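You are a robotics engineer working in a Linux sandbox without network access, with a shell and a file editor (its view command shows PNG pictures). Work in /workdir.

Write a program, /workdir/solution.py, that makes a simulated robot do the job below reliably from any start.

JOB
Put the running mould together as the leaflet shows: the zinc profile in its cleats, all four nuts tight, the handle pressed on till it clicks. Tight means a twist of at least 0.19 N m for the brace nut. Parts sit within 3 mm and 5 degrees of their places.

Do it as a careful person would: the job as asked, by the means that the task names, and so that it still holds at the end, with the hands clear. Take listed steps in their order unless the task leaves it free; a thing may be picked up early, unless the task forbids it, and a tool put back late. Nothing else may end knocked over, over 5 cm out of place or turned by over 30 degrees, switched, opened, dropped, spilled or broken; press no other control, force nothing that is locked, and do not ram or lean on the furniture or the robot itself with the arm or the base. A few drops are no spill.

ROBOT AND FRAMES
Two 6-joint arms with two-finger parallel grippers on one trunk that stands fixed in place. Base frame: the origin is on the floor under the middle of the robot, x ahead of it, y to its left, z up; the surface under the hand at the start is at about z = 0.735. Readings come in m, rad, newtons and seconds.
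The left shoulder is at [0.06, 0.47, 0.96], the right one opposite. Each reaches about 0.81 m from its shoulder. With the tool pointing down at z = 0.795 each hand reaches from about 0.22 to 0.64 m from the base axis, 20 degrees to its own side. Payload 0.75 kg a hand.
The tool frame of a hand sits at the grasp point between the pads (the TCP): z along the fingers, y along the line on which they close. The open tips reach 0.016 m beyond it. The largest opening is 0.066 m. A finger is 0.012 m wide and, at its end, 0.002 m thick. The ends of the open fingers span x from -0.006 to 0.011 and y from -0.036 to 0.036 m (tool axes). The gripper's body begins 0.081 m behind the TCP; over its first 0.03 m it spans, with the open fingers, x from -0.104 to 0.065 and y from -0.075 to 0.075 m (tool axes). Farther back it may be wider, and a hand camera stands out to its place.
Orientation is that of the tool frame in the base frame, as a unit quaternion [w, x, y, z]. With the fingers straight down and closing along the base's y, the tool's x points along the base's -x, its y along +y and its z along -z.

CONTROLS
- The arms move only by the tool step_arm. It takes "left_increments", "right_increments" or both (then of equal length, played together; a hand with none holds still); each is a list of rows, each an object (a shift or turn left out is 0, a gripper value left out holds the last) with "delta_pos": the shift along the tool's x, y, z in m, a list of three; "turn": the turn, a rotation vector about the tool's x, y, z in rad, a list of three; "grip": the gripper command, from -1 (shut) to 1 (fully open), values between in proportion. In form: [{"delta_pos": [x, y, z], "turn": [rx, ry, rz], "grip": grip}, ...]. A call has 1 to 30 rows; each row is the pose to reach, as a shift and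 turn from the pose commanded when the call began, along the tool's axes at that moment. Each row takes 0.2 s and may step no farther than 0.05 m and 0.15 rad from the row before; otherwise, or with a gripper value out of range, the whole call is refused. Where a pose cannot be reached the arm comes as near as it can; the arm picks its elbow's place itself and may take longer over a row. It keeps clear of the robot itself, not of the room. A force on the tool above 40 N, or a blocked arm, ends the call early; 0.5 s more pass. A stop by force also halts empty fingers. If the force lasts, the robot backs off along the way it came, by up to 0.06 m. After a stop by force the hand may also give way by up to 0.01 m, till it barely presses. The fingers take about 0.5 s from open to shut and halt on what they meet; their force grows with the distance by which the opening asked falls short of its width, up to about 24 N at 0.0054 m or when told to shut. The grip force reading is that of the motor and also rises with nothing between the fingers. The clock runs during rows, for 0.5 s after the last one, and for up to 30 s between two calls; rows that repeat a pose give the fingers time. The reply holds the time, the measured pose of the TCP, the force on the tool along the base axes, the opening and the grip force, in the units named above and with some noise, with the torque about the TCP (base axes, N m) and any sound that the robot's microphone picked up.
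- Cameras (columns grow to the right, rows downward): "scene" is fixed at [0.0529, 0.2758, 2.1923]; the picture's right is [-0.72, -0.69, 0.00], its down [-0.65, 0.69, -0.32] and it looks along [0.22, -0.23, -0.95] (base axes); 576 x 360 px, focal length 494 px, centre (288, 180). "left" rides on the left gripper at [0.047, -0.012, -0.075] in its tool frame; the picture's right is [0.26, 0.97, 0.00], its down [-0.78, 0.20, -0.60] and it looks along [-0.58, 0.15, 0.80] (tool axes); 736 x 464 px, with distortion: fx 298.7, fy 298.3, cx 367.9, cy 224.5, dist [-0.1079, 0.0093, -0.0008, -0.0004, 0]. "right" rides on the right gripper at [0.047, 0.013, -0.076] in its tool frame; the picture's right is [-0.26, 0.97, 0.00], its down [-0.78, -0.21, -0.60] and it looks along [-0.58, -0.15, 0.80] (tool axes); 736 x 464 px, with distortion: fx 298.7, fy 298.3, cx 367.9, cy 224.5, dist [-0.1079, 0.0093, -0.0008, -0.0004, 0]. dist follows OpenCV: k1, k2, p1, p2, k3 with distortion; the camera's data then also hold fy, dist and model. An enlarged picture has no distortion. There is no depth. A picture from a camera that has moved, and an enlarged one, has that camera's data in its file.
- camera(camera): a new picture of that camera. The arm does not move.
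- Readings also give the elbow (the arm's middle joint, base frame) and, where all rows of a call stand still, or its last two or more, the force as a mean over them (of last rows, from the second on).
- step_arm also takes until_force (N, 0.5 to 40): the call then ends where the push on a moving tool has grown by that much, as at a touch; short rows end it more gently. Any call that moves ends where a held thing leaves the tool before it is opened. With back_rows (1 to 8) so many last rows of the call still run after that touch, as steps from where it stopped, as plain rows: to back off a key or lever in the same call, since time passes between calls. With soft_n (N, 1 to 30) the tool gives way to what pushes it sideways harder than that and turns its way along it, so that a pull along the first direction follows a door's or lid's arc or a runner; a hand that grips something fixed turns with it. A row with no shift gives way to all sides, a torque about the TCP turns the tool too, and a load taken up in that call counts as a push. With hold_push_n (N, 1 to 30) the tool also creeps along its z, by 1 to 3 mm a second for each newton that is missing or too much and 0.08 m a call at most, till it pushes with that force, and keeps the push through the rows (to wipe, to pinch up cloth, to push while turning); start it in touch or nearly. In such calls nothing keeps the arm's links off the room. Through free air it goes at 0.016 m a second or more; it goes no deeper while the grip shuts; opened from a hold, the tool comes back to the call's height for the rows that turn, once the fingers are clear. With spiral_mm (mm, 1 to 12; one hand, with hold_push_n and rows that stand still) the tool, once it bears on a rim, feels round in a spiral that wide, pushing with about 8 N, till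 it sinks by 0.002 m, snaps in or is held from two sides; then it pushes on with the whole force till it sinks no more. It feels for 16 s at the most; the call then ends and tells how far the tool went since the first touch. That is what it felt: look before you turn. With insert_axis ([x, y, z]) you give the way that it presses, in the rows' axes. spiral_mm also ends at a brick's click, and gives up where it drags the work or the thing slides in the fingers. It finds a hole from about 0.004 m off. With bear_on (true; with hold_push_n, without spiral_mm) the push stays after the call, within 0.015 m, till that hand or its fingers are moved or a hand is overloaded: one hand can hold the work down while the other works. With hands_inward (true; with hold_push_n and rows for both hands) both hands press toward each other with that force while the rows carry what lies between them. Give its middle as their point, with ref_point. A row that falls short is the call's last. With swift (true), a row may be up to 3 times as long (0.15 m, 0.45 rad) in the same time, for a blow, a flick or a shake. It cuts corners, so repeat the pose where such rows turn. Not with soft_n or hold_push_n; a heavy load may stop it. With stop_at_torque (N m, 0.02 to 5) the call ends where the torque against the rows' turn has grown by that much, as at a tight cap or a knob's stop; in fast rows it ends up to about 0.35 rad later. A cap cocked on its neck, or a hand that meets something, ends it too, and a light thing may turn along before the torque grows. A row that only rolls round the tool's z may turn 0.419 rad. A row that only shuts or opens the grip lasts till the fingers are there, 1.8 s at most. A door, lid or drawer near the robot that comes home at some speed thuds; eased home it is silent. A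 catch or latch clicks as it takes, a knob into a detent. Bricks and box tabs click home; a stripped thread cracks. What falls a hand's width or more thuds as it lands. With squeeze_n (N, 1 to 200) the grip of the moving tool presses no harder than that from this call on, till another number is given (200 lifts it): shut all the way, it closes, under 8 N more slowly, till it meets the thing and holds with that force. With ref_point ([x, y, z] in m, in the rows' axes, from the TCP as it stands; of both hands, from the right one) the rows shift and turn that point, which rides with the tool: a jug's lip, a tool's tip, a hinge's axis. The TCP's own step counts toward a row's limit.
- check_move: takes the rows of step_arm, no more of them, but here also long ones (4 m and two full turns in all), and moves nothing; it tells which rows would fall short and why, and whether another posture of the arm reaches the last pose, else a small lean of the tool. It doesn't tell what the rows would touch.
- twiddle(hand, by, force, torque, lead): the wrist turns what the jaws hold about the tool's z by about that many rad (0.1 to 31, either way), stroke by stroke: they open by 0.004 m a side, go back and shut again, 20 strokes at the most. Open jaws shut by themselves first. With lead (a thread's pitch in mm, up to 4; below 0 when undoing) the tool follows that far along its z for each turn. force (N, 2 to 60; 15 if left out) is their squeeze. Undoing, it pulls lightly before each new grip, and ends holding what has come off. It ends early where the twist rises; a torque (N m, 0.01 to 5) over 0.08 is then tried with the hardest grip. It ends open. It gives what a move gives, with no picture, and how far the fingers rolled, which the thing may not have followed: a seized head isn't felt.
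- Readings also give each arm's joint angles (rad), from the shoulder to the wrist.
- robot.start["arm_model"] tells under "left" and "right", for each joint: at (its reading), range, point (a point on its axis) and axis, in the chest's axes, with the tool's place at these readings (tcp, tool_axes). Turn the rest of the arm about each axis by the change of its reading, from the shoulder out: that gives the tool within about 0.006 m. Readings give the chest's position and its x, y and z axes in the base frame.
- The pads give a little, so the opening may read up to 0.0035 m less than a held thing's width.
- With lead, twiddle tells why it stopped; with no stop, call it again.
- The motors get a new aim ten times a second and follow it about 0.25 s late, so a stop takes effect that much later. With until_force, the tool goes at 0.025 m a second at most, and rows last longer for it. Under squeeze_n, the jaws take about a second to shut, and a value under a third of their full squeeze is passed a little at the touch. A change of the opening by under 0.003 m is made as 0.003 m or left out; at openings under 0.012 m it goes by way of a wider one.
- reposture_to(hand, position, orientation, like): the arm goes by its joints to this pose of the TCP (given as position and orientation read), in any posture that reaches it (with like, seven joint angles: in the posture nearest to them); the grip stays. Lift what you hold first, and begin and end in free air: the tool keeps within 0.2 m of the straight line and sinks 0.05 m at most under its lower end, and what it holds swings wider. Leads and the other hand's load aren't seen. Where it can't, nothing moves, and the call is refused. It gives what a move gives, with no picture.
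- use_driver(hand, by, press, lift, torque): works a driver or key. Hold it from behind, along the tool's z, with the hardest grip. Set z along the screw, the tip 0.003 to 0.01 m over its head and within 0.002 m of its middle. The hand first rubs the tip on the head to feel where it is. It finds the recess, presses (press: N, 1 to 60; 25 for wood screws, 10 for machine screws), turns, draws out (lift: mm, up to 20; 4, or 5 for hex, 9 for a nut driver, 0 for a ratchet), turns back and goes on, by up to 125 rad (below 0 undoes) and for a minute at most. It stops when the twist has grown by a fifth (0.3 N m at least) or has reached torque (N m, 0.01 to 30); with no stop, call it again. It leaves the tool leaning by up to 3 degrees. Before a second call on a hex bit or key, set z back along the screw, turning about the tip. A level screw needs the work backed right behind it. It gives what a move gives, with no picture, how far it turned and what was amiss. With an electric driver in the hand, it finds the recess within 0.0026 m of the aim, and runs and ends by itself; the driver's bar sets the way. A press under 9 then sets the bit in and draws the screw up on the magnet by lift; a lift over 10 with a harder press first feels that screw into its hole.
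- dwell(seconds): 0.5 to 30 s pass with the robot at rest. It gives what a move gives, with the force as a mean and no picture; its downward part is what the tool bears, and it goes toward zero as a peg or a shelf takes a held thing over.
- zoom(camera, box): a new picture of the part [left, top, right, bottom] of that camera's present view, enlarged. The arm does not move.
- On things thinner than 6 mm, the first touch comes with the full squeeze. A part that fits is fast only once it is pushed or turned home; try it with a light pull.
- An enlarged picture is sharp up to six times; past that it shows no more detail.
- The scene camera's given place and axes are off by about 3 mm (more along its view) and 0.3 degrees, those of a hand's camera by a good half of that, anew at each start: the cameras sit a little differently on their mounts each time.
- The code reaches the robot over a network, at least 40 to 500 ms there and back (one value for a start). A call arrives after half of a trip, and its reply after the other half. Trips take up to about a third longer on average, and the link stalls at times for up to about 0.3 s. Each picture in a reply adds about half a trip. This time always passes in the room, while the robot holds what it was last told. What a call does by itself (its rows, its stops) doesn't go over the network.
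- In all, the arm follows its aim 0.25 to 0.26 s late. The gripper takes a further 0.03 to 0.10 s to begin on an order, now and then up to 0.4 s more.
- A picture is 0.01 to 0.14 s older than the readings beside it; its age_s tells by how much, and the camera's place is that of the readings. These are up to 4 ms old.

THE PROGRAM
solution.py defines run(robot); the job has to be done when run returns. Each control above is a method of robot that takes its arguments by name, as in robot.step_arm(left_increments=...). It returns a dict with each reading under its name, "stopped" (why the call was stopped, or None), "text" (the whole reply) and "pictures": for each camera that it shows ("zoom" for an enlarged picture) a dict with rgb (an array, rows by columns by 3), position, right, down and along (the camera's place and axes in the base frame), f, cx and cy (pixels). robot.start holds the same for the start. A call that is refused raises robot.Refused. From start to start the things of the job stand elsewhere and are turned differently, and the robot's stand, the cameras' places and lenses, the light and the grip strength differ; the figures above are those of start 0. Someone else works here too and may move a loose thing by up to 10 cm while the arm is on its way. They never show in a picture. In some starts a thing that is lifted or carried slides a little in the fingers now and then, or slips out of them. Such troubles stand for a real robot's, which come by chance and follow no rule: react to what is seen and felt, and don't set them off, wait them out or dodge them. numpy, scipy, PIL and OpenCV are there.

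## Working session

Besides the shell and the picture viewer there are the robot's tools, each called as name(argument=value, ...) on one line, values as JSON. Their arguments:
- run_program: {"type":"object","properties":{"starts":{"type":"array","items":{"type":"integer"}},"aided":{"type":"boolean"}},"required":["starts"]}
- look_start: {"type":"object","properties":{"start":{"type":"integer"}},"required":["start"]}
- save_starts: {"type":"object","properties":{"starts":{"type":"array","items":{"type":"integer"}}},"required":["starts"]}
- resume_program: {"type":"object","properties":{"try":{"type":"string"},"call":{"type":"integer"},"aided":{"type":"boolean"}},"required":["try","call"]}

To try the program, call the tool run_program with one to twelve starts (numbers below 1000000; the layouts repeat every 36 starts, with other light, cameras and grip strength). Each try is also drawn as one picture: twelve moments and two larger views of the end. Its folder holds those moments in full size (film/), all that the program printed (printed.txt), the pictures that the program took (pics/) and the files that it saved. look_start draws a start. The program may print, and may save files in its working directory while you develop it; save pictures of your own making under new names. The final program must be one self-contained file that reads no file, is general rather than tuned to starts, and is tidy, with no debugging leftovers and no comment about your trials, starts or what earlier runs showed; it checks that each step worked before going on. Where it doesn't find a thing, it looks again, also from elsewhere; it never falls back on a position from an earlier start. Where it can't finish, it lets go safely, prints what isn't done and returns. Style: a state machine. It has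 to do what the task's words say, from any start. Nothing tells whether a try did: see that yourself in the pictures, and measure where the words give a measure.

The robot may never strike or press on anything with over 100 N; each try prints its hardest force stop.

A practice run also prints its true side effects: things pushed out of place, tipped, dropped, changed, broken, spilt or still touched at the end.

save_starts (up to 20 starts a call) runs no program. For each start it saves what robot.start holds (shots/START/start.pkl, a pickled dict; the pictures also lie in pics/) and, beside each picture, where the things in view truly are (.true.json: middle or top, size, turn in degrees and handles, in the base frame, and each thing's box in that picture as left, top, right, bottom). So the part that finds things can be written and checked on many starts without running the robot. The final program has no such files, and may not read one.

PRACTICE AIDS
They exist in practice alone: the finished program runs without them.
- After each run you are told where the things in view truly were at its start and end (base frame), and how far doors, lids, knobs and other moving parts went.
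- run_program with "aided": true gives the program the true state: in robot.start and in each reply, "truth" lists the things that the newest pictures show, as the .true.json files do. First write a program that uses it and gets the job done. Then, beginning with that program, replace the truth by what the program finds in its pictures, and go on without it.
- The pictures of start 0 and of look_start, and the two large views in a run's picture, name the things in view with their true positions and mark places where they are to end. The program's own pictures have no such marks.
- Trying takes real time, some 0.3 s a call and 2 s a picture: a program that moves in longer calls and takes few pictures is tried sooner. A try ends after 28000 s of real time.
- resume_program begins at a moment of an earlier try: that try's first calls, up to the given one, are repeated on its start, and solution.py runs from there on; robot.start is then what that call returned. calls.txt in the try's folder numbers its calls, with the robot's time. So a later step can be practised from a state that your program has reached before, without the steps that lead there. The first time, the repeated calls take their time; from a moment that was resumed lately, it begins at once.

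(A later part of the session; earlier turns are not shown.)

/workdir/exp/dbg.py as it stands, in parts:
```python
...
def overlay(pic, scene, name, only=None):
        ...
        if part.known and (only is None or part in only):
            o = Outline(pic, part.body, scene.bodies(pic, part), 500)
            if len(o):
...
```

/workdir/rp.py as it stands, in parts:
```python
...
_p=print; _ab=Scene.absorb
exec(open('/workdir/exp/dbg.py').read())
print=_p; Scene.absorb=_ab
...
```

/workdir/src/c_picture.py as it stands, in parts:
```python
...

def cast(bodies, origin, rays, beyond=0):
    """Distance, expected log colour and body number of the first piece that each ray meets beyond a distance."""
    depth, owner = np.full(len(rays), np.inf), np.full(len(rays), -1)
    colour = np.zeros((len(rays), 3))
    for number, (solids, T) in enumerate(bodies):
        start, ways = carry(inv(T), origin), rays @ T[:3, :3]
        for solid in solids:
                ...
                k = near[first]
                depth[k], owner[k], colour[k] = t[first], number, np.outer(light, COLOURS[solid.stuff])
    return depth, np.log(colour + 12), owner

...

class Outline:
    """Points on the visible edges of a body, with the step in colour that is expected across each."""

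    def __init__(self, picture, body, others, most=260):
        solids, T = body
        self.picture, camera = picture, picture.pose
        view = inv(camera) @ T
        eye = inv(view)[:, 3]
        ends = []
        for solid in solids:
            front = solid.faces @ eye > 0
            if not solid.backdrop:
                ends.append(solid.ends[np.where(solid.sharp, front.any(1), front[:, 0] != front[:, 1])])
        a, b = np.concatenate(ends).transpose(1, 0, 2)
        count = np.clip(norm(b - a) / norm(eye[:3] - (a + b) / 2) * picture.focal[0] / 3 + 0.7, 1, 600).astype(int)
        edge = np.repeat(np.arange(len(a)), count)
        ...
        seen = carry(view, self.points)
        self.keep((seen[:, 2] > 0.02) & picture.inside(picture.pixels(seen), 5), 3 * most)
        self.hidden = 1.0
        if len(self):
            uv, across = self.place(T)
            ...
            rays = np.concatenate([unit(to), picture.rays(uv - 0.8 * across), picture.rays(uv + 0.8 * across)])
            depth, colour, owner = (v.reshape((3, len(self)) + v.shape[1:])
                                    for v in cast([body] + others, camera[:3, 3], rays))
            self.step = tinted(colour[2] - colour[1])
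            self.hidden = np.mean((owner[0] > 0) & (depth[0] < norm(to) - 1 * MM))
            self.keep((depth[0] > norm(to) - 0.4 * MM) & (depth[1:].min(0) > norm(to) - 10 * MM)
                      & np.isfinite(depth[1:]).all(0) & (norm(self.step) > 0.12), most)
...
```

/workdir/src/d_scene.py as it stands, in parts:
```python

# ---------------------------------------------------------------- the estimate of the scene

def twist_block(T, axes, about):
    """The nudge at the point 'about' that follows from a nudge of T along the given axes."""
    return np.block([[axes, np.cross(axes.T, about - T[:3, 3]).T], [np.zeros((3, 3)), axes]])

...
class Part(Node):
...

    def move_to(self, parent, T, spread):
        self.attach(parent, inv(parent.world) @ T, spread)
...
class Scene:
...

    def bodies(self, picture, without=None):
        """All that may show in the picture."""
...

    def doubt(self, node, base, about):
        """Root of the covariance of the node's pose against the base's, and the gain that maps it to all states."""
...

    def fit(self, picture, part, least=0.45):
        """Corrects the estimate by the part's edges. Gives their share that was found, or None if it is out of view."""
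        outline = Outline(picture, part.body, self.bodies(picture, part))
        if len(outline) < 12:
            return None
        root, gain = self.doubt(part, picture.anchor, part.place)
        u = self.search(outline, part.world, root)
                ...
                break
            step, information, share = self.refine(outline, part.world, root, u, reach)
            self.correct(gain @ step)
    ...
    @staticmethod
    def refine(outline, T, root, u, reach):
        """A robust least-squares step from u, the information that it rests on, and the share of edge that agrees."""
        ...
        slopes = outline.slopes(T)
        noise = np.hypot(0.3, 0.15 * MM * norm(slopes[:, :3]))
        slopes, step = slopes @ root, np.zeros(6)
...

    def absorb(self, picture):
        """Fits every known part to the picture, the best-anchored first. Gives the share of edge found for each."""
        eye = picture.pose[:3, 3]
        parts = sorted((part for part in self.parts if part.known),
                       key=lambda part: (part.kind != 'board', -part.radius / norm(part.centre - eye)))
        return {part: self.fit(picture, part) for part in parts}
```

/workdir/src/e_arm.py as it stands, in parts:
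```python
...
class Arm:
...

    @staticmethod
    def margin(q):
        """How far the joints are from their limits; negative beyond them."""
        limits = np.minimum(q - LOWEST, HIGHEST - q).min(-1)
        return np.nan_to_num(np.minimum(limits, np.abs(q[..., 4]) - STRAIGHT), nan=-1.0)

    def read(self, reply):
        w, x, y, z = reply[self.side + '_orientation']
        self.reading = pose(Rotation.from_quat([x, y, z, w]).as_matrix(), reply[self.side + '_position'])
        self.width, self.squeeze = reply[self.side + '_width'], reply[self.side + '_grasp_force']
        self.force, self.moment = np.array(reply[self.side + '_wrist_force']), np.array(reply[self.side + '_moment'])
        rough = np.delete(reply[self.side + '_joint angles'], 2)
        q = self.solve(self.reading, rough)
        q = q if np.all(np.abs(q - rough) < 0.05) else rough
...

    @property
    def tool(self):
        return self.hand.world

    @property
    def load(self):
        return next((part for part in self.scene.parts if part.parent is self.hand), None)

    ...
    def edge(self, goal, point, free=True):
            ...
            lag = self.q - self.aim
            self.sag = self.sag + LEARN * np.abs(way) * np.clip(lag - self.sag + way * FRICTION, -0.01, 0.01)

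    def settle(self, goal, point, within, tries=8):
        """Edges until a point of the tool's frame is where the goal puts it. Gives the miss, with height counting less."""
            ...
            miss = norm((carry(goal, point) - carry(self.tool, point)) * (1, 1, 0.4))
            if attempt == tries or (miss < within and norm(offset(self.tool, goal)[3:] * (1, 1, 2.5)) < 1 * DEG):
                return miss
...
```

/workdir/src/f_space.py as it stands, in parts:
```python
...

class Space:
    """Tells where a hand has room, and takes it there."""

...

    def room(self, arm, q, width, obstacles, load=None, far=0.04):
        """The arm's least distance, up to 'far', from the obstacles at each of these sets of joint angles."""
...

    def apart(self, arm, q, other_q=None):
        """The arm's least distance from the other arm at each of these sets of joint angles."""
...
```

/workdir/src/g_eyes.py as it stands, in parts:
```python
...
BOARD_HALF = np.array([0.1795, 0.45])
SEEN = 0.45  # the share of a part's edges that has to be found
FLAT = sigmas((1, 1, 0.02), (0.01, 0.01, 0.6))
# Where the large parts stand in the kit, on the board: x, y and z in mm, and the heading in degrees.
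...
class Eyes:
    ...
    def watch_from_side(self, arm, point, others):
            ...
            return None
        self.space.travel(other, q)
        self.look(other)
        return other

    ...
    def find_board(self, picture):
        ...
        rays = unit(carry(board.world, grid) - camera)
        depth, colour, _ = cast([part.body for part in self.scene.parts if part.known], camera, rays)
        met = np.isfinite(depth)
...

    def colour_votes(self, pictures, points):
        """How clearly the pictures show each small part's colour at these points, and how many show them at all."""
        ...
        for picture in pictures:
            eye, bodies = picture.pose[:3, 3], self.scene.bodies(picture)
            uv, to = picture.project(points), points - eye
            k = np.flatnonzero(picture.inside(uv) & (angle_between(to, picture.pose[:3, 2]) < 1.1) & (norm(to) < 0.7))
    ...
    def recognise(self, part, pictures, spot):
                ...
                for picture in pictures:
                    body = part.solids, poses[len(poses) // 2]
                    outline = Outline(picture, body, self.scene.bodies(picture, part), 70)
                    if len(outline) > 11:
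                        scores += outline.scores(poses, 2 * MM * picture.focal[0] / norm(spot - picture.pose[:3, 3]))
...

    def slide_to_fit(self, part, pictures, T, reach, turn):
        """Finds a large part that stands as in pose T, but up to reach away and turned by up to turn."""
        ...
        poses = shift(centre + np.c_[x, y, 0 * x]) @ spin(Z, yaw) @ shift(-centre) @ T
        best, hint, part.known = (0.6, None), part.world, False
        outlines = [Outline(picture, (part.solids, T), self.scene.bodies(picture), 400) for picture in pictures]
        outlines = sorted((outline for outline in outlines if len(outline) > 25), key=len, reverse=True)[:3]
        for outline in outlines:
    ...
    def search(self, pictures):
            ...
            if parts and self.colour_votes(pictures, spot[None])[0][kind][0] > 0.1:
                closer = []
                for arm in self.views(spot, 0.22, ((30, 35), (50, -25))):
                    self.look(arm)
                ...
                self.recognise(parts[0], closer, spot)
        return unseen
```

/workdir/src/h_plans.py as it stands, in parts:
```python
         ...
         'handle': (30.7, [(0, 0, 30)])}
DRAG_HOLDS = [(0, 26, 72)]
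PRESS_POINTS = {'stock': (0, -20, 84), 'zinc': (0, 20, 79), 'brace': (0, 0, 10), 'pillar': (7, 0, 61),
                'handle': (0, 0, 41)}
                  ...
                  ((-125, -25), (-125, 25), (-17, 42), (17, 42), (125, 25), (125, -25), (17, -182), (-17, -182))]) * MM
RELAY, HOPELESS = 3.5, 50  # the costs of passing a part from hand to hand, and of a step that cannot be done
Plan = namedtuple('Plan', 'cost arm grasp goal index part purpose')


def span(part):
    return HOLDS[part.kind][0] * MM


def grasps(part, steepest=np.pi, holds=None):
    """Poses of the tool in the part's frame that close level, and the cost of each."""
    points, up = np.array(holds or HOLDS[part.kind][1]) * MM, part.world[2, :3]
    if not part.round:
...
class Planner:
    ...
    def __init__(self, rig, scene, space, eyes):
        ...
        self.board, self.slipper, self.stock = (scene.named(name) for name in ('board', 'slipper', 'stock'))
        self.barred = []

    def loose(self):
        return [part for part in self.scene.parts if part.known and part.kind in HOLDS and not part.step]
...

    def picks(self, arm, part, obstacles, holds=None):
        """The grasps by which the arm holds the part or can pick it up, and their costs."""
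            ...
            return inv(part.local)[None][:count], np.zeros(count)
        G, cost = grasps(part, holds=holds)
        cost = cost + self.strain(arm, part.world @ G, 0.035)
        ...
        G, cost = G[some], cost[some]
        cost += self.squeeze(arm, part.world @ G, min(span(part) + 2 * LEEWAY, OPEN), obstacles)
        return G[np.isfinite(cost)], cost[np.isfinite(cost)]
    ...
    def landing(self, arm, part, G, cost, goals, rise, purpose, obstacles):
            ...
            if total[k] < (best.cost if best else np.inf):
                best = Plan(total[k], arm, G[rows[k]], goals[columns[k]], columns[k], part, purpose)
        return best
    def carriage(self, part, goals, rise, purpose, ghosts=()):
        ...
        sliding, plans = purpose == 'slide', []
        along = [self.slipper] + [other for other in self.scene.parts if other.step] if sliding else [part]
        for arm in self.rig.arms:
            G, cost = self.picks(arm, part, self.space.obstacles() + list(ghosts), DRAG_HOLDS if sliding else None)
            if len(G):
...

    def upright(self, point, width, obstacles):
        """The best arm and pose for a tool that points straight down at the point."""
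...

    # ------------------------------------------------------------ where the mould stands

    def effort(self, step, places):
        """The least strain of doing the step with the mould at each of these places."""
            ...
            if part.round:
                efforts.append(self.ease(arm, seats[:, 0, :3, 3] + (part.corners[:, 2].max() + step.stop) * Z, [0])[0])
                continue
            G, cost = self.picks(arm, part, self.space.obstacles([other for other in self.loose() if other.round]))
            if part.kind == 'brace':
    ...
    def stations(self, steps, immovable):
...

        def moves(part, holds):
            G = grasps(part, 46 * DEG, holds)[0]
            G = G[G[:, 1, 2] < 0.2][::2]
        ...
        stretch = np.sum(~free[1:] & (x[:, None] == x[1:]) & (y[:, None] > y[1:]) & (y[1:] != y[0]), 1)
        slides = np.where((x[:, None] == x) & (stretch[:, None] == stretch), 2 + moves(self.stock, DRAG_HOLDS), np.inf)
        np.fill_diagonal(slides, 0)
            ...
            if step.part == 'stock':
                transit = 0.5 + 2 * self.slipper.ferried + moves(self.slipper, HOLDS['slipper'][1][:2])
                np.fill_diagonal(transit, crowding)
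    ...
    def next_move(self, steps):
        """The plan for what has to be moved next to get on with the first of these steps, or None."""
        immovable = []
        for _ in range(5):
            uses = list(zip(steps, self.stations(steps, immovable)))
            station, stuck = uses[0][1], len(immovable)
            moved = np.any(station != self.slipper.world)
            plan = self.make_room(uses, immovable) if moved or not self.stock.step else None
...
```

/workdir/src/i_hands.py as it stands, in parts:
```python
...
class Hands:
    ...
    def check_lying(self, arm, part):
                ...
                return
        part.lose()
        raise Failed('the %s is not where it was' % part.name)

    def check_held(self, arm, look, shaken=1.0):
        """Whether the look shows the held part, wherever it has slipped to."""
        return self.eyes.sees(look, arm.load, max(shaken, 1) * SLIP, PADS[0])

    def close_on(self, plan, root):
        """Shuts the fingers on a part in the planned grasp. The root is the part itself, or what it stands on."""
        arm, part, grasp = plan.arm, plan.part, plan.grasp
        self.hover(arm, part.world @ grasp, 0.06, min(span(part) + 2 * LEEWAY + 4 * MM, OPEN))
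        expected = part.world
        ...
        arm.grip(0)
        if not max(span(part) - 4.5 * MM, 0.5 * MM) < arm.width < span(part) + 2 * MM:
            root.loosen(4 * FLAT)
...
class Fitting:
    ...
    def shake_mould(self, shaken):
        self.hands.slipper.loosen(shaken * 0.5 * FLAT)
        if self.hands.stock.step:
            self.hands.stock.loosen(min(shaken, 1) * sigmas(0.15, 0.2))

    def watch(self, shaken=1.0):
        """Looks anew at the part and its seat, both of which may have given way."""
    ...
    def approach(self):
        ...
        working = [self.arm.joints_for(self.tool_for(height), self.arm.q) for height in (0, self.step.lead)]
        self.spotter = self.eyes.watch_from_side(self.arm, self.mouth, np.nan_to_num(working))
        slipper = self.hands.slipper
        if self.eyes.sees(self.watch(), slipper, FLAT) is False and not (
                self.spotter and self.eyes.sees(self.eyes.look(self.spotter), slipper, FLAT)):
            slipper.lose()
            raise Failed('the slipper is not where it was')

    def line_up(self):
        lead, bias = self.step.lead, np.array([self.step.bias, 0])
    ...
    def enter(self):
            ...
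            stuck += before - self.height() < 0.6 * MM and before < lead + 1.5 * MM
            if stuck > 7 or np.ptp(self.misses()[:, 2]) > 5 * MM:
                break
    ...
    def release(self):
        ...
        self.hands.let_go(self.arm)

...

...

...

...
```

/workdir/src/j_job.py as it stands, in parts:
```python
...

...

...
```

View /workdir/m.png

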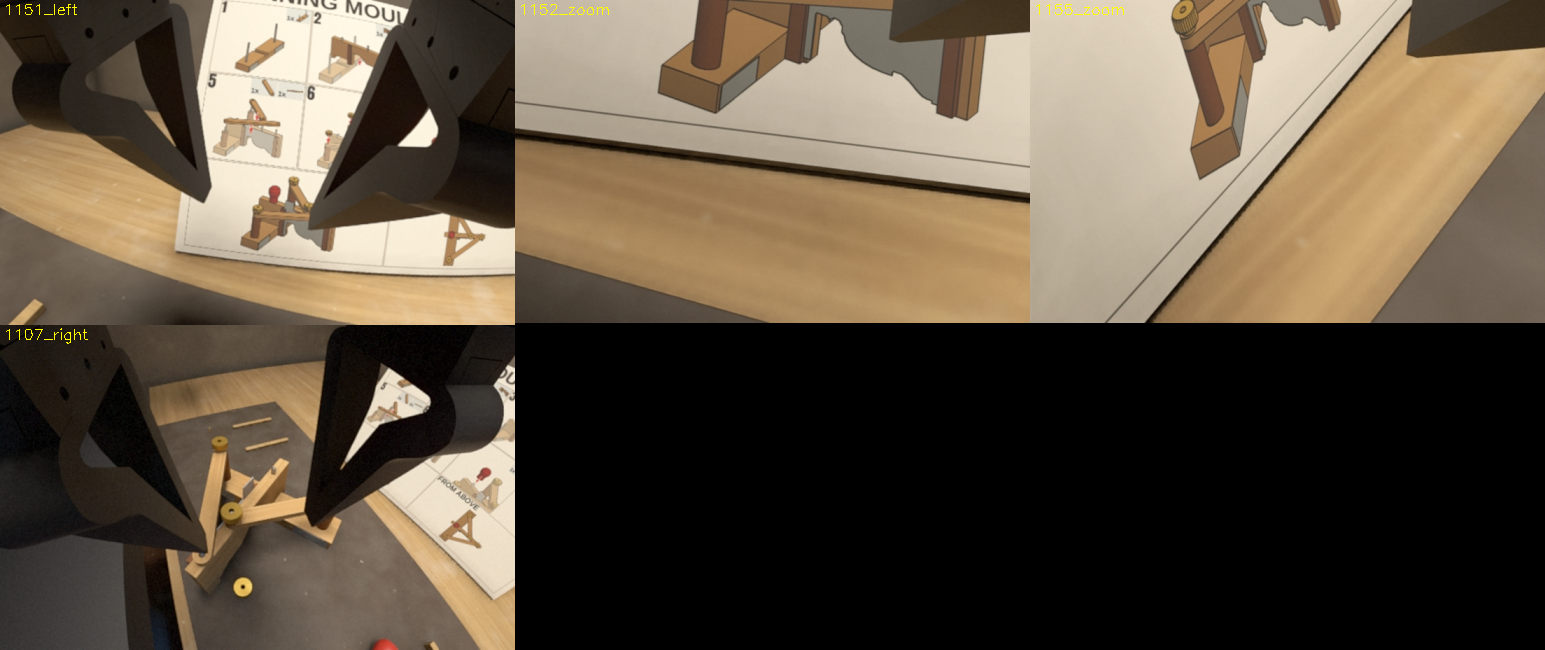

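```bash
cd /workdir
cat > ed.py <<'EOF'
def sub(path, a, b, n=1):
    path = path if '/' in path else __import__('glob').glob('/workdir/src/%s_*.py' % path)[0]
    s=open(path).read(); assert s.count(a)>=1, (path,a); assert n==0 or s.count(a)==n,(path,a,s.count(a)); open(path,'w').write(s.replace(a,b))
def between(path, a, z, b):
    """replaces from the start of a up to the start of z"""
    path = path if '/' in path else __import__('glob').glob('/workdir/src/%s_*.py' % path)[0]
    s=open(path).read(); assert s.count(a)==1,(path,a,s.count(a)); i=s.index(a); j=s.index(z,i+1) if z else len(s); open(path,'w').write(s[:i]+b+s[j:])
EOF
grep -n "hidden" src/*.py exp/dbg.py exp/job.py; python - <<'EOF'
from ed import *
# ---- outlines of several bodies
between('c', "class Outline:", "        count = np.clip", '''class Outline:
    """Points on the visible edges of some bodies, in the first one's frame, with the step in colour across each."""

    def __init__(self, picture, bodies, others, most=260):
        self.picture, camera, T = picture, picture.pose, bodies[0][1]
        view, ends = inv(camera) @ T, []
        for solids, frame in bodies:
            eye = inv(frame) @ camera[:, 3]
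            for solid in (solid for solid in solids if not solid.backdrop):
                front = solid.faces @ eye > 0
                shown = solid.ends[np.where(solid.sharp, front.any(1), front[:, 0] != front[:, 1])]
                ends.append(carry(inv(T) @ frame, shown.reshape(-1, 3)))
        a, b = np.concatenate(ends).reshape(-1, 2, 3).transpose(1, 0, 2)
        eye = inv(view)[:, 3]
''')
sub('c', "        self.hidden = 1.0\n", "")
sub('c', """            depth, colour, owner = (v.reshape((3, len(self)) + v.shape[1:])
                                    for v in cast([body] + others, camera[:3, 3], rays))
""", """            depth, colour = (v.reshape((3, len(self)) + v.shape[1:]) for v in cast(bodies + others, camera[:3, 3], rays))
""")
sub('c', "            self.hidden = np.mean((owner[0] > 0) & (depth[0] < norm(to) - 1 * MM))\n", "")
between('c', "def cast(", "        start, ways", '''def cast(bodies, origin, rays, beyond=0):
    """Distance and expected log colour of the first piece that each ray meets beyond a distance."""
    depth, colour = np.full(len(rays), np.inf), np.zeros((len(rays), 3))
    for solids, T in bodies:
''')
sub('c', "depth[k], owner[k], colour[k] = t[first], number, np.outer", "depth[k], colour[k] = t[first], np.outer")
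sub('c', "return depth, np.log(colour + 12), owner", "return depth, np.log(colour + 12)")
sub('g', "depth, colour, _ = cast(", "depth, colour = cast(")
sub('c', "picture.inside(picture.pixels(seen), 5), 3 * most)", "picture.inside(picture.pixels(seen), 5), (3 if len(bodies) == 1 else 5) * most)")
# ---- scene
sub('d', '''    def move_to(self, parent''', '''    @property
    def riders(self):
        """The parts that are fitted onto this one, or onto those."""
        direct = [part for part in self.scene.parts if part.known and part.parent is self and self.kind != 'board']
        return direct + [rider for part in direct for rider in part.riders]

    def move_to(self, parent''')
between('d', "    def bodies(self, picture", "    def doubt", '''    def bodies(self, picture, without=()):
        """All that may show in the picture."""
        parts = [part.body for part in self.parts if part.known and part not in without]
        return parts + (picture.blockers or [body for arm in self.arms for body in arm.bodies()])

    def outline(self, picture, parts, most=260):
        return Outline(picture, [part.body for part in parts], self.bodies(picture, parts), most)

''')
between('d', "    def fit(self, picture", "        root, gain", '''    def fit(self, picture, part, least=0.45, alone=False):
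        """Corrects the estimate by the edges of the part and its riders, which count less as they have some play.

        Gives the share of the edges that was found, or None if they are out of view.
        """
        parts = [part] + ([] if alone else part.riders)
        outline, play = self.outline(picture, parts), 0.15 * MM if len(parts) == 1 else 0.3 * MM
        if len(outline) < 12:
            return None
''')
sub('d', "                outline = Outline(picture, part.body, self.bodies(picture, part))", "                outline = self.outline(picture, parts)")
sub('d', "self.refine(outline, part.world, root, u, reach)", "self.refine(outline, part.world, root, u, reach, play)")
sub('d', "def refine(outline, T, root, u, reach):", "def refine(outline, T, root, u, reach, play):")
sub('d', "np.hypot(0.3, 0.15 * MM * norm(slopes[:, :3]))", "np.hypot(0.3, play * norm(slopes[:, :3]))")
between('d', "    def absorb(self, picture):", None, '''    def absorb(self, picture):
        """Fits every known part to the picture, the best-anchored first. Gives the share of edge found for each."""
        eye, shares = picture.pose[:3, 3], {}
        parts = sorted((part for part in self.parts if part.known), key=lambda part: -part.radius / norm(part.centre - eye))
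        riders = [rider for part in parts for rider in part.riders]
        for part in sorted(parts, key=lambda part: (part.kind != 'board', not part.riders)):
            if part not in riders:
                shares[part] = self.fit(picture, part)
                if part.riders and (shares[part] or 0) >= SEEN:
                    for member in (other for other in parts if other is part or other in part.riders):
                        shares.setdefault(member, self.fit(picture, member, alone=True))
        return shares
''')
sub('d', "# ---------------------------------------------------------------- the estimate of the scene\n", "# ---------------------------------------------------------------- the estimate of the scene\n\nSEEN = 0.45  # the share of a part's edges that has to be found\n\n")
sub('d', "least=0.45", "least=SEEN")
sub('g', "SEEN = 0.45  # the share of a part's edges that has to be found\n", "")
# ---- eyes
sub('g', """                    body = part.solids, poses[len(poses) // 2]
                    outline = Outline(picture, body, self.scene.bodies(picture, part), 70)
""", """                    body = part.solids, poses[len(poses) // 2]
                    outline = Outline(picture, [body], self.scene.bodies(picture, [part]), 70)
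""")
sub('g', """        best, hint, part.known = (0.6, None), part.world, False
        outlines = [Outline(picture, (part.solids, T), self.scene.bodies(picture), 400) for picture in pictures]
""", """        best, hint = (0.6, None), part.world
        part.move_to(self.board, T, FLAT)
        outlines = [self.scene.outline(picture, [part] + part.riders, 400) for picture in pictures]
""")
sub('exp/dbg.py', "Outline(pic, part.body, scene.bodies(pic, part), 500)", "scene.outline(pic, [part], 500)")
EOF
```

```text
src/c_picture.py:111:        self.hidden = 1.0
src/c_picture.py:119:            self.hidden = np.mean((owner[0] > 0) & (depth[0] < norm(to) - 1 * MM))
```

```bash
cd /workdir && python - <<'EOF'
from ed import *
# ---- space: room for a hand alone
between('f', "    def room(self, arm, q", "    def apart(", '''    @staticmethod
    def room(arm, q, width, obstacles, load=None, far=0.04):
        """The arm's least distance, up to 'far', from the obstacles at each of these sets of joint angles."""
        result = []
        for first in range(0, len(q), 200):
            some = q[first:first + 200]
            tool = arm.tool_at(some)
            rooms = [hand_room(tool, width, obstacles, far),
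                     gaps(carry(arm.frames(some)[2], FOREARM_SKIN), obstacles, far=far) - 5 * MM]
            result.append(np.min(rooms if load is None else rooms + [gaps(carry(tool, load), obstacles, far=far)], 0))
        return np.concatenate(result) if result else np.zeros(0)

''')
sub('f', '''class Space:
''', '''def hand_room(T, width, obstacles, far=0.04):
    """The hand's least distance from the obstacles at each of these poses of the tool."""
    fingers = np.concatenate([FINGER_SKIN[side] + side * width / 2 * Y for side in (-1, 1)])
    return np.minimum(gaps(carry(T, fingers), obstacles, far=far), gaps(carry(T, PALM_SKIN), obstacles, far=far) - 5 * MM)


class Space:
''')
# ---- plans
sub('h', "DRAG_HOLDS = [(0, 26, 72)]\n", """DRAG_HOLD = (18, [(0, 26, 72)])
STEADY_HOLDS = [('stock', (18, [(0, 28, 66)])), ('stock', (25.7, [(-3.85, -166.5, 55)])), ('slipper', (50, [(-113, 0, 13)]))]
TWISTING_HAND = lathe([(0, 120), (400, 120)], 'black', sides=16, backdrop=True)
""")
sub('h', "RELAY, HOPELESS = 3.5, 50  # the costs of passing a part from hand to hand, and of a step that cannot be done\n",
 "# The costs of passing a part from hand to hand, of twisting with no hand to steady the mould, and of the impossible.\nRELAY, UNSTEADY, HOPELESS = 3.5, 7, 50\n")
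sub('h', "'cost arm grasp goal index part purpose'", "'cost arm part grasp width goal index purpose'")
sub('h', """def span(part):
    return HOLDS[part.kind][0] * MM


def grasps(part, steepest=np.pi, holds=None):""", """def span(part, hold=None):
    return (hold or HOLDS[part.kind])[0] * MM


def grasps(part, steepest=np.pi, hold=None):""")
sub('h', "np.array(holds or HOLDS[part.kind][1]) * MM", "np.array((hold or HOLDS[part.kind])[1]) * MM")
sub('h', "def picks(self, arm, part, obstacles, holds=None):", "def picks(self, arm, part, obstacles, hold=None):")
sub('h', "G, cost = grasps(part, holds=holds)", "G, cost = grasps(part, hold=hold)")
sub('h', "min(span(part) + 2 * LEEWAY, OPEN), obstacles)", "min(span(part, hold) + 2 * LEEWAY, OPEN), obstacles)")
sub('h', "Plan(total[k], arm, G[rows[k]], goals[columns[k]], columns[k], part, purpose)", "Plan(total[k], arm, part, G[rows[k]], span(part), goals[columns[k]], columns[k], purpose)")
sub('h', "DRAG_HOLDS if sliding", "DRAG_HOLD if sliding")
sub('h', "[self.slipper] + [other for other in self.scene.parts if other.step] if sliding", "[self.slipper] + self.slipper.riders if sliding")
sub('h', """        def moves(part, holds):
            G = grasps(part, 46 * DEG, holds)[0]""", """        def moves(part, hold):
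            G = grasps(part, 46 * DEG, hold)[0]""")
sub('h', "moves(self.stock, DRAG_HOLDS)", "moves(self.stock, DRAG_HOLD)")
sub('h', "moves(self.slipper, HOLDS['slipper'][1][:2])", "moves(self.slipper, (50, HOLDS['slipper'][1][:2]))")
between('h', "    def upright(self, point", "    # ------------------------------------------------------------ where the mould stands", '''    def upright(self, point, width, obstacles, steadied=False):
        """The best arm and pose for a tool that points straight down at the point, and a hold for the other hand."""
        T = shift(point) @ attitude(np.arange(0, 360, 15) * DEG, 0)
        choices = []
        for arm in self.rig.arms:
            cost = self.strain(arm, T, 0.012)
            some = np.isfinite(cost)
            cost[some] += self.squeeze(arm, T[some], width, obstacles)
            cost += 0.02 * np.abs(np.nan_to_num(arm.joints_for(T)[:, 5]))
            hold = self.steadying(self.rig.other(arm), point) if steadied and some.any() else None
            choices.append((cost.min() + (0.2 * hold.cost if hold else UNSTEADY), arm, T[cost.argmin()], hold))
        cost, *best = min(choices, key=lambda choice: choice[0])
        if np.isinf(cost):
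            raise Failed('no hand reaches there from above')
        return best

    def steadying(self, arm, point):
        """The arm's best plan for holding the mould while the other hand twists above the point, or None."""
        obstacles, plans = self.space.obstacles() + [([TWISTING_HAND], shift(point))], []
        for name, hold in STEADY_HOLDS:
            part = self.scene.named(name)
            G, cost = self.picks(arm, part, obstacles, hold)
            if len(G):
                plans.append(Plan(cost.min(), arm, part, G[cost.argmin()], span(part, hold), None, 0, 'hold'))
        return cheapest(plans)

''')
sub('h', """        self.barred = []

    def loose""", """        self.barred, self.holding = [], {}

    def loose""")
sub('h', '''    def effort(self, step, places):''', '''    def steady_effort(self, arm, step, places):
        """The least strain of holding the mould at each of these places while the other hand tightens the step's nut."""
        if step not in self.holding:
            bodies = [(self.scene.named(other.part).solids, other.seats(self.scene, pose())[0]) for other in leaflet_steps()[:-1]]
            bodies += [self.slipper.solids, pose()], ([TWISTING_HAND], step.seats(self.scene, pose())[0])
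            sets = [(grasps(self.scene.named(name), 76 * DEG, hold)[0], hold[0] * MM) for name, hold in STEADY_HOLDS]
            self.holding[step] = np.concatenate([G[hand_room(G, min(width + 2 * LEEWAY, OPEN), bodies) > 3.5 * MM]
                                                 for G, width in sets])
        return self.strain(arm, places @ self.holding[step][:, None], 0.05).min(0)

    def effort(self, step, places):''')
sub('h', """                efforts.append(self.ease(arm, seats[:, 0, :3, 3] + (part.corners[:, 2].max() + step.stop) * Z, [0])[0])
                continue
""", """                cost = self.ease(arm, seats[:, 0, :3, 3] + (part.corners[:, 2].max() + step.stop) * Z, [0])[0]
                if part.kind == 'nut':
                    cost += np.minimum(0.2 * self.steady_effort(self.rig.other(arm), step, places), UNSTEADY)
                efforts.append(cost)
                continue
""")
sub('h', """        immovable = []
        for _ in range(5):
            uses =""", """        immovable = []
        for _ in range(5):
            if sum(step is steps[0] for step, _ in self.barred) > 4:
                break
            uses =""")
sub('j', "arm, T = self.planner.upright(carry(", "arm, T, _ = self.planner.upright(carry(")
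EOF
sed -i "s/            if p.kind in('nut','handle'): tag+=.*/            if p.kind in('nut','handle'):\n                try: a,T,h=pl.upright(p.centre+.0115*Z,.04,[],p.kind=='nut'); tag+='\/%s%.1f'%(a.side[0],pl.effort(s,pl.slipper.world[None])[0])+('' if p.kind!='nut' else '(w%.0f,%.0f)'%(h.width\/MM,angle_between(h.grasp[:3,2],-Z)\/DEG) if h else '(NOHOLD)')\n                except Failed: tag+='UNREACHED'/" dry.py
(python dry.py 0 2 3 4 5 6 7 > d1.txt 2>&1 &  python dry.py 10 11 12 14 21 22 33 > d2.txt 2>&1; wait); cat d1.txt d2.txt
```

```text
0 [0.4, -0.04] 27s [sli:l0.9>330,90] sto:r0.3 zin:r0.2 pil:l0.1 pil:l0.7 lon:l0.0 sho:l0.1 nut:l0.2/l0.1(w26,15) nut:l0.1/l0.1(w26,22) nut:r0.2/r0.4(w18,45) nut:r0.4/r0.1(w18,15) han:r2.5/l0.0
2 [0.4, 0.11] 49s [nut:l0.5>560,540] [nut:r1.1>400,-300] [nut:l0.6>560,460] [han:l2.6>301,323] [sli:l0.8>330,90] sto:r0.3 zin:r0.2 pil:l0.1 pil:l0.0 lon:l0.0 sho:l0.1 nut:l0.2/l0.1(w26,15) nut:l0.1/l0.1(w26,22) nut:r0.2/r0.4(w18,45) nut:l1.1/r0.1(w18,15) han:l0.0/l0.0
3 [0.45, 0.11] 28s [nut:l2.5>470,260] [sli:l0.8>380,105] sto:r0.7 zin:r0.5 pil:l0.4 pil:l0.1 lon:l0.0 sho:l0.3 nut:l0.4/l0.4(w26,15) nut:l0.1/l0.1(w26,22) nut:r0.6/l0.9(w50,45) nut:l1.6/r0.1(w18,15) han:r2.4/l0.0
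4 [0.4, 0.01] 31s [sli:l0.8>330,80] sto:r0.2 zin:r0.2 pil:l0.1 pil:l0.0 lon:l0.0 sho:l0.1 nut:l0.2/l0.2(w26,15) nut:l0.1/l0.1(w26,22) nut:r0.2/r0.3(w18,45) nut:r0.3/r0.1(w18,15) han:r2.4/l0.0
5 [0.55, 0.11] 42s [pil:l0.2>390,500] [pil:l0.2>410,440] [nut:l3.9>432,542] [nut:r2.8>510,-320] [han:l3.6>393,381] [sli:l1.2>480,60] sto:r3.6 zin:r1.1 [SLIDE sto:l0.4>270] pil:l0.4 pil:l0.0 lon:l1.0 sho:l0.1 nut:l0.4/l0.9(w26,52) [SLIDE sto:l0.9>15] nut:l0.4/l0.4(w26,22) nut:r0.6/r0.9(w50,45) nut:r0.6/r0.2(w18,15) [SLIDE sto:l1.0>195] han:l0.0/l0.0
6 [0.35, 0.01] 37s [sli:l0.8>280,80] sto:r0.0 zin:r0.1 pil:l0.0 pil:l0.0 lon:l0.0 sho:l0.0 nut:l0.1/l0.1(w26,15) nut:l0.1/l0.1(w26,22) nut:r0.1/r0.3(w18,45) nut:r0.1/r0.1(w18,15) han:r2.4/l0.0
7 [0.45, -0.04] 52s [pil:l0.3>310,310] [nut:l0.9>510,390] [sli:l1.2>380,90] sto:r0.6 zin:r0.4 pil:l0.5 pil:l0.0 lon:l0.1 sho:l0.5 nut:l0.6/l0.6(w26,15) nut:l0.1/l0.1(w26,22) nut:r0.5/r0.7(w50,45) nut:r0.2/r0.1(w18,15) [han:r4.7>287,-50] han:l0.3/l0.0
10 [0.4, -0.09] 34s [pil:l0.0>560,340] [sli:l1.5>330,85] sto:r0.2 zin:r0.2 pil:l0.1 pil:l0.0 lon:l0.0 sho:l0.1 nut:l0.2/l0.1(w26,15) nut:l0.1/l0.1(w26,22) nut:r0.2/r0.3(w18,45) nut:r0.1/r0.1(w18,15) han:r2.4/l0.0
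11 [0.45, -0.09] 38s [pil:l0.4>330,260] [sli:l4.4>380,100] sto:r0.7 zin:r0.5 pil:l0.4 pil:l0.0 lon:l0.1 sho:l0.3 nut:l0.5/l0.5(w26,15) nut:r1.2/l0.1(w26,22) nut:r0.6/r0.9(w50,45) nut:r0.2/r0.1(w18,15) [han:r4.7>287,-39] han:l0.2/l0.0
12 [0.5, 0.06] 42s [pil:l0.0>340,430] [nut:l1.8>500,470] [nut:r2.3>340,-150] [han:r4.2>658,-373] [sli:l1.1>430,25] sto:r0.7 zin:r0.2 [SLIDE sto:l0.3>235] pil:l0.1 pil:l0.0 lon:l0.1 sho:l0.0 nut:l0.2/l0.3(w26,30) [SLIDE sto:l0.0>55] nut:l0.1/l0.1(w26,22) nut:r0.5/r0.8(w50,45) nut:r1.1/r0.1(w18,15) han:r1.7/l0.3
14 [0.4, 0.06] 49s [nut:r1.4>420,-350] [nut:l0.5>560,430] [sli:l0.8>330,85] sto:r0.2 zin:r0.2 pil:l0.1 pil:l0.0 lon:l0.0 sho:l0.1 nut:l0.2/l0.1(w26,15) nut:l0.1/l0.1(w26,22) nut:r0.2/r0.3(w18,45) nut:l1.1/r0.1(w18,15) han:r2.4/l0.0
21 [0.5, 0.01] 47s [nut:l1.9>380,400] [nut:r1.9>340,-140] [sli:l1.4>430,20] sto:r0.4 zin:r0.2 [SLIDE sto:l0.3>200] pil:l0.2 pil:l0.0 lon:l0.2 sho:l0.0 nut:l0.3/l0.3(w26,22) [SLIDE sto:l0.1>50] nut:r0.8/l0.1(w26,22) nut:r0.5/r0.7(w50,45) nut:l2.8/r0.1(w18,15) [han:r7.6>357,-379] han:r1.6/l0.4
22 [0.5, -0.04] 55s [pil:l0.3>340,350] [pil:l0.3>380,390] [nut:l2.1>400,330] [nut:l1.7>440,390] [sli:l3.2>430,0] sto:r0.2 zin:r0.2 [SLIDE sto:l0.5>150] pil:l0.5 pil:l0.0 lon:l0.5 sho:l0.3 nut:l0.6/l0.7(w26,15) [SLIDE sto:l0.1>45] nut:l0.1/l0.1(w26,22) nut:r0.4/r0.6(w50,45) nut:r1.2/r0.1(w18,15) han:r2.6/l0.4
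33 [0.5, -0.09] 45s [nut:r0.2>340,-480] [han:r4.3>357,-359] [sli:r4.5>430,-185] sto:r0.0 zin:r0.1 pil:r1.0 [pil:l0.7>340,40] pil:r0.5 [lon:l2.8>400,60] lon:r2.4 [sho:l1.3>380,40] sho:r1.6 nut:r0.3/r7.2(NOHOLD) [SLIDE sto:r0.7>-35] nut:r0.2/l0.8(w26,22) nut:r3.7/r0.3(w50,45) [nut:l6.7>337,80] nut:r1.4/r0.1(w18,15) han:r0.5/r1.1
```

```bash
cd /workdir && python - <<'EOF'
from ed import *
sub('h', """            G, cost = self.picks(arm, part, obstacles, hold)
            if len(G):
                plans""", """            G, cost = self.picks(arm, part, obstacles, hold)
            if len(G):
                cost[hand_room(part.world @ G, span(part, hold), self.space.obstacles([part])) < 2 * MM] += 5
                plans""")
sub('i', """        arm, part, grasp = plan.arm, plan.part, plan.grasp
        self.hover(arm, part.world @ grasp, 0.06, min(span(part) + 2 * LEEWAY + 4 * MM, OPEN))""", """        arm, part, grasp = plan.arm, plan.part, plan.grasp
        self.hover(arm, part.world @ grasp, 0.06, min(plan.width + 2 * LEEWAY + 4 * MM, OPEN))""")
sub('i', "if not max(span(part) - 4.5 * MM, 0.5 * MM) < arm.width < span(part) + 2 * MM:", "if not max(plan.width - 4.5 * MM, 0.5 * MM) < arm.width < plan.width + 2 * MM:")
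sub('i', """        self.hands.slipper.loosen(shaken * 0.5 * FLAT)
        if self.hands.stock.step:
            self.hands.stock.loosen(min(shaken, 1) * sigmas(0.15, 0.2))
""", """        self.hands.slipper.loosen(shaken * 0.5 * FLAT)
        for part in self.hands.slipper.riders:
            if part.kind != 'nut':
                part.loosen(min(shaken, 1) * sigmas(0.15, 0.2 if part.kind == 'stock' else 0.1))
""")
between('i', "        self.spotter = self.eyes.watch_from_side(self.arm, self.mouth, np.nan", "    def line_up", '''        self.spotter = self.eyes.watch_from_side(self.arm, self.mouth, np.nan_to_num(working))
        self.hands.check_mould([self.spotter, self.arm])
        self.watch()

''')
sub('i', '''    def check_held(self, arm''', '''    def check_mould(self, arms):
        """Looks at the mould with one hand after the other. It is lost if it fails to show where it is in view."""
        verdicts = []
        for arm in filter(None, arms):
            verdicts.append(self.eyes.sees(self.eyes.look(arm), self.slipper, FLAT))
            if verdicts[-1]:
                return
        if False in verdicts:
            self.slipper.lose()
            raise Failed('the slipper is not where it was')

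    def check_held(self, arm''')
sub('g', """        self.space.travel(other, q)
        self.look(other)
        return other""", """        self.space.travel(other, q)
        return other""")
sub('i', "            if stuck > 7 or np.ptp(self.misses()[:, 2]) > 5 * MM:", "            if stuck > 7 or np.ptp(self.misses()[:, 2]) > 5 * MM or self.arm.force[2] > 18:")
between('i', "    def rest(self):", "        best = (SEEN, None)", '''    def rest(self, arms):
        """Looks for the part on its seat with these hands. Gives how high above it the part is, or None if it is not there."""
        part, step = self.part, self.step
        self.shake_mould(2)
        part.known = False
        self.hands.check_mould(arms)
        looks = [self.eyes.look(arm, carry(self.home, part.middle), part.radius + 0.02)[0] for arm in arms if arm]
''')
sub('i', """            part.lose()
            return None
        return self.height()
""", """            part.lose()
            return None
        if part.kind == 'nut':
            part.move_to(self.base, shift(self.height() * Z) @ self.home, sigmas((0.1, 0.1, 0.5), 0.2))
        return self.height()
""")
between('i', "    def start(self, T):", "    def stroke(self):", '''    def start(self, T, hold):
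        """Brings the hand over the nut. The other hand holds the mould, or else watches it."""
        arm, hands = self.arm, self.hands
        q = np.r_[arm.joints_for(T)[:5], -arm.sign * self.STROKE]
        hands.space.travel(arm, hands.space.raised(arm, q, 0.035), 0.04)
        if hold:
            hands.close_on(hold, hands.slipper)
        rolled = [np.r_[q[:5], angle] for angle in np.linspace(-2.6, 2.6, 7)]
        self.spotter = hold.arm if hold else self.eyes.watch_from_side(arm, self.nut.centre, rolled)
        self.steadied = bool(hold)

    def observe(self):
        """Looks anew at the nut and at the mould, which may have turned with it."""
        self.fitting.shake_mould(2)
        self.nut.loosen(sigmas((0.02, 0.02, 1), 0.02))
        pivot = carry(inv(self.hands.board.world), self.nut.place)
        self.hands.slipper.loosen(sigmas(0, (0, 0, 1 if self.steadied else 3)), pivot)
        if self.spotter:
            self.eyes.look(self.spotter, *([self.nut.centre, 0.05] if self.steadied else []))
        self.hands.check_mould([self.arm, self.spotter])

''')
sub('i', "        self.nut, self.arm, self.spotter = fitting.part, arm, None\n", "        self.nut, self.arm, self.spotter, self.steadied = fitting.part, arm, None, False\n")
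sub('i', """            self.twists.append(arm.moment[2])
""", """            self.twists.append(arm.moment[2])
            if recent[-1] > self.FIRM and not self.steadied:
                self.observe()
""")
# ---- bounded sag
sub('e', "            self.sag = self.sag + LEARN * np.abs(way) * np.clip(lag - self.sag + way * FRICTION, -0.01, 0.01)\n",
 "            sag = self.sag + LEARN * np.abs(way) * np.clip(lag - self.sag + way * FRICTION, -0.01, 0.01)\n            self.sag = np.clip(sag, SAG - 0.02, SAG + 0.02)\n")
sub('e', "            if attempt == tries or (miss", "            if attempt == tries or self.force[2] > 18 or (miss")
# ---- job
sub('j', "            fitting.rest()\n", "            fitting.rest([fitting.spotter, fitting.arm])\n")
sub('j', """        height = fitting.rest()
        if height is None:
            self.fitting = None
""", """        height = fitting.rest([fitting.spotter, fitting.arm])
        views = self.eyes.views(fitting.mouth, 0.22, ((45, 30), (55, -30)))
        while height is None and (arm := next(views, None)):
            height = fitting.rest([arm])
        if height is None:
            self.fitting = None
""")
sub('j', "        height = fitting.rest()\n", "        height = fitting.rest([fitting.spotter, arm])\n")
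sub('j', "arm, T = self.planner.upright(nut.centre + 0.0115 * Z, 0.04, [])", "arm, T, hold = self.planner.upright(nut.centre + 0.0115 * Z, 0.04, [], steadied=True)")
sub('j', "tightening.start(T)", "tightening.start(T, hold)")
sub('j', """        self.hands.let_go(arm, 0.03)
        tightening.observe()
""", """        self.hands.let_go(arm, 0.035)
        tightening.observe()
        if hold:
            self.hands.let_go(hold.arm)
""")
sub('j', """[arm.joints_for(T)])
        self.eyes.look(arm)
""", """[arm.joints_for(T)])
        fitting.shake_mould(2)
        self.hands.check_mould([fitting.spotter, arm])
""")
sub('j', "(shares[fitting.part] or 0)", "(shares.get(fitting.part) or 0)")
sub('j', """        self.free_hands()
        if fitting and not fitting.part.held:
            return self.check
""", """        self.free_hands()
        self.searches = 0
        if fitting and not fitting.part.held and fitting.part.known:
            return self.check if self.planner.slipper.known else self.search
""")
sub('j', """self.searches ** 0.5))
        return self.choose""", """self.searches ** 0.5))
        return self.check if self.fitting and self.planner.slipper.known else self.choose""")
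# ---- recognition: the colour has to be there as well
between('g', "                closer = []\n", "        return unseen", '''                wide, enlarged = [], []
                for arm in self.views(spot, 0.22, ((30, 35), (50, -25))):
                    wide.append(self.look(arm)[0].pin(self.board))
                    enlarged.append(self.rig.enlarge(arm, spot, 0.045).pin(self.board))
                self.recognise(parts[0], enlarged, spot)
                if parts[0].known and not self.has_colour(parts[0], wide):
                    parts[0].lose()
''')
sub('g', '''    def slide_to_fit(''', '''    def has_colour(self, part, pictures):
        points = part.centre + 6 * MM * np.array([X, -X, Y, -Y, Z, -Z])
        return self.colour_votes(pictures, points, [part])[0][part.kind].mean() > 0.15

    def slide_to_fit(''')
sub('g', "def colour_votes(self, pictures, points):", "def colour_votes(self, pictures, points, without=()):")
sub('g', "picture.pose[:3, 3], self.scene.bodies(picture)\n", "picture.pose[:3, 3], self.scene.bodies(picture, without)\n")
EOF
grep -n "def rest" -A28 src/i_hands.py
```

```text
256:    def rest(self, arms):
257-        """Looks for the part on its seat with these hands. Gives how high above it the part is, or None if it is not there."""
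258-        part, step = self.part, self.step
259-        self.shake_mould(2)
260-        part.known = False
261-        self.hands.check_mould(arms)
262-        looks = [self.eyes.look(arm, carry(self.home, part.middle), part.radius + 0.02)[0] for arm in arms if arm]
263-        best = (SEEN, None)
264-        for height in np.unique([0, step.stop, step.lead - step.bite]):
265-            part.move_to(self.base, shift(height * Z) @ self.home, sigmas((0.7, 0.7, 3), 1))
266-            shares = [self.hands.scene.fit(picture, part) for picture in looks]
267-            best = max(best, (np.mean([s for s in shares if s is not None] or [0]), part.world), key=lambda entry: entry[0])
268-            if best[0] > 0.8:
269-                break
270-        if best[1] is not None:
271-            part.move_to(self.base, best[1], sigmas(0.3, 0.3))
272-        if best[1] is None or norm(self.misses()[:, :2]).max() > 3 * MM:
273-            part.lose()
274-            return None
275-        if part.kind == 'nut':
276-            part.move_to(self.base, shift(self.height() * Z) @ self.home, sigmas((0.1, 0.1, 0.5), 0.2))
277-        return self.height()
278-
279-
280-class Tightening:
281-    """Runs a nut down its stud with strokes of the last joint, and feels when it is tight."""
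282-
283-    STROKE = 2.6
284-    GRIP = np.array([0, 0, 9]) * MM
```

```bash
cd /workdir && python - <<'EOF'
from ed import *
sub('j', "        if fitting and not fitting.part.held and fitting.part.known:\n", "        if fitting and not fitting.part.held:\n")
sub('i', """        part.known = False
        self.hands.check_mould(arms)
""", """        self.hands.check_mould(arms)
        part.known = False
""")
sub('i', "        self.part.move_to(self.base, self.part.world, sigmas(0.5, 0.5))\n", "        self.part.move_to(self.base, shift(self.step.stop * Z * (self.part.kind == 'nut')) @ self.home, sigmas(0.5, 0.5))\n")
EOF
sed -n 40,70p rp.py
```

```text
    for p in scene.parts[1:]:
        if p.name in P: p.attach(eyes.board,P[p.name],sigmas(.01,.001)); p.known=True
    pics=[]
    for d in D:
        pic=Picture.__new__(Picture); pic.__dict__.update({k:d[k] for k in('rgb','size','focal','centre','lens')})
        pic.arm=rig.left if d['side']=='left' else rig.right; pic.anchor=eyes.board; pic.mount=d['fixed']; pic.blurred={}; pic.name=d['name']
        pic.blockers=[b for T,F in zip(d['tools'],d['fore']) for b in [(FINGERS[s],B@T@shift(s*.033*Y)) for s in(-1,1)]+[(PALM,B@T),([FOREARM],B@F)]]
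        pics.append(pic)
    small=[dict(t,at=t['rel']+B[:3,3]) for t in things if t['name'] in('pillar','brace nut','red handle','leaflet')]
    return scene,rig,space,eyes,pics,small
```

```bash
cd /workdir && cat > t3.py <<'EOF'
exec(open('/workdir/rp.py').read())
for run in RUNS:
    scene,rig,space,eyes,pics,small=dataset(run)
    wide=[p for p in pics if p.lens.any()]
    out=[]
    for t in small:
        kind={'brace nut':'nut','pillar':'pillar','red handle':'handle'}.get(t['name'])
        if not kind: continue
        near=sorted([p for p in wide if p.inside(p.project(t['at'])) and angle_between(t['at']-p.pose[:3,3],p.pose[:3,2])<.6],key=lambda p:norm(p.pose[:3,3]-t['at']))[:2]
        pts=t['at']+6*MM*np.array([X,-X,Y,-Y,Z,-Z])
        v=eyes.colour_votes(near,pts)[0][kind].mean()
        pts2=pts+np.array([0,.05,0])
        out.append('%s%d:%.2f/%.2f'%(kind[:3],t['tilt'],v,eyes.colour_votes(near,pts2)[0][kind].mean()))
    print(run,' '.join(out))
EOF
python t3.py
```

```text
012_start3 pil0:0.45/0.00 pil0:0.77/0.00 nut42:0.69/0.00 nut0:0.64/0.00 nut0:0.58/0.00 nut0:0.58/0.00 han81:0.71/0.00
012_start5 pil0:0.75/0.00 pil0:0.77/0.00 nut55:0.77/0.00 nut0:0.71/0.00 nut0:0.64/0.00 han81:0.75/0.00 nut0:0.00/0.00
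012_start16 pil0:0.58/0.00 pil0:0.71/0.00 nut0:0.60/0.00 nut0:0.64/0.00 nut0:0.64/0.00 nut49:0.71/0.00 han81:0.77/0.00
012_start28 pil0:0.58/0.00 pil90:0.77/0.00 nut0:0.58/0.00 nut0:0.64/0.00 nut0:0.64/0.00 nut0:0.75/0.00 han81:0.77/0.00
012_start32 pil90:0.71/0.00 pil0:0.77/0.00 nut0:0.69/0.00 nut0:0.70/0.00 nut0:0.58/0.00 nut90:0.69/0.00 han81:0.64/0.00
012_start35 pil0:0.38/0.00 pil0:0.38/0.00 nut0:0.64/0.00 nut90:0.73/0.00 nut0:0.62/0.00 nut0:0.67/0.00 han81:0.66/0.00
```

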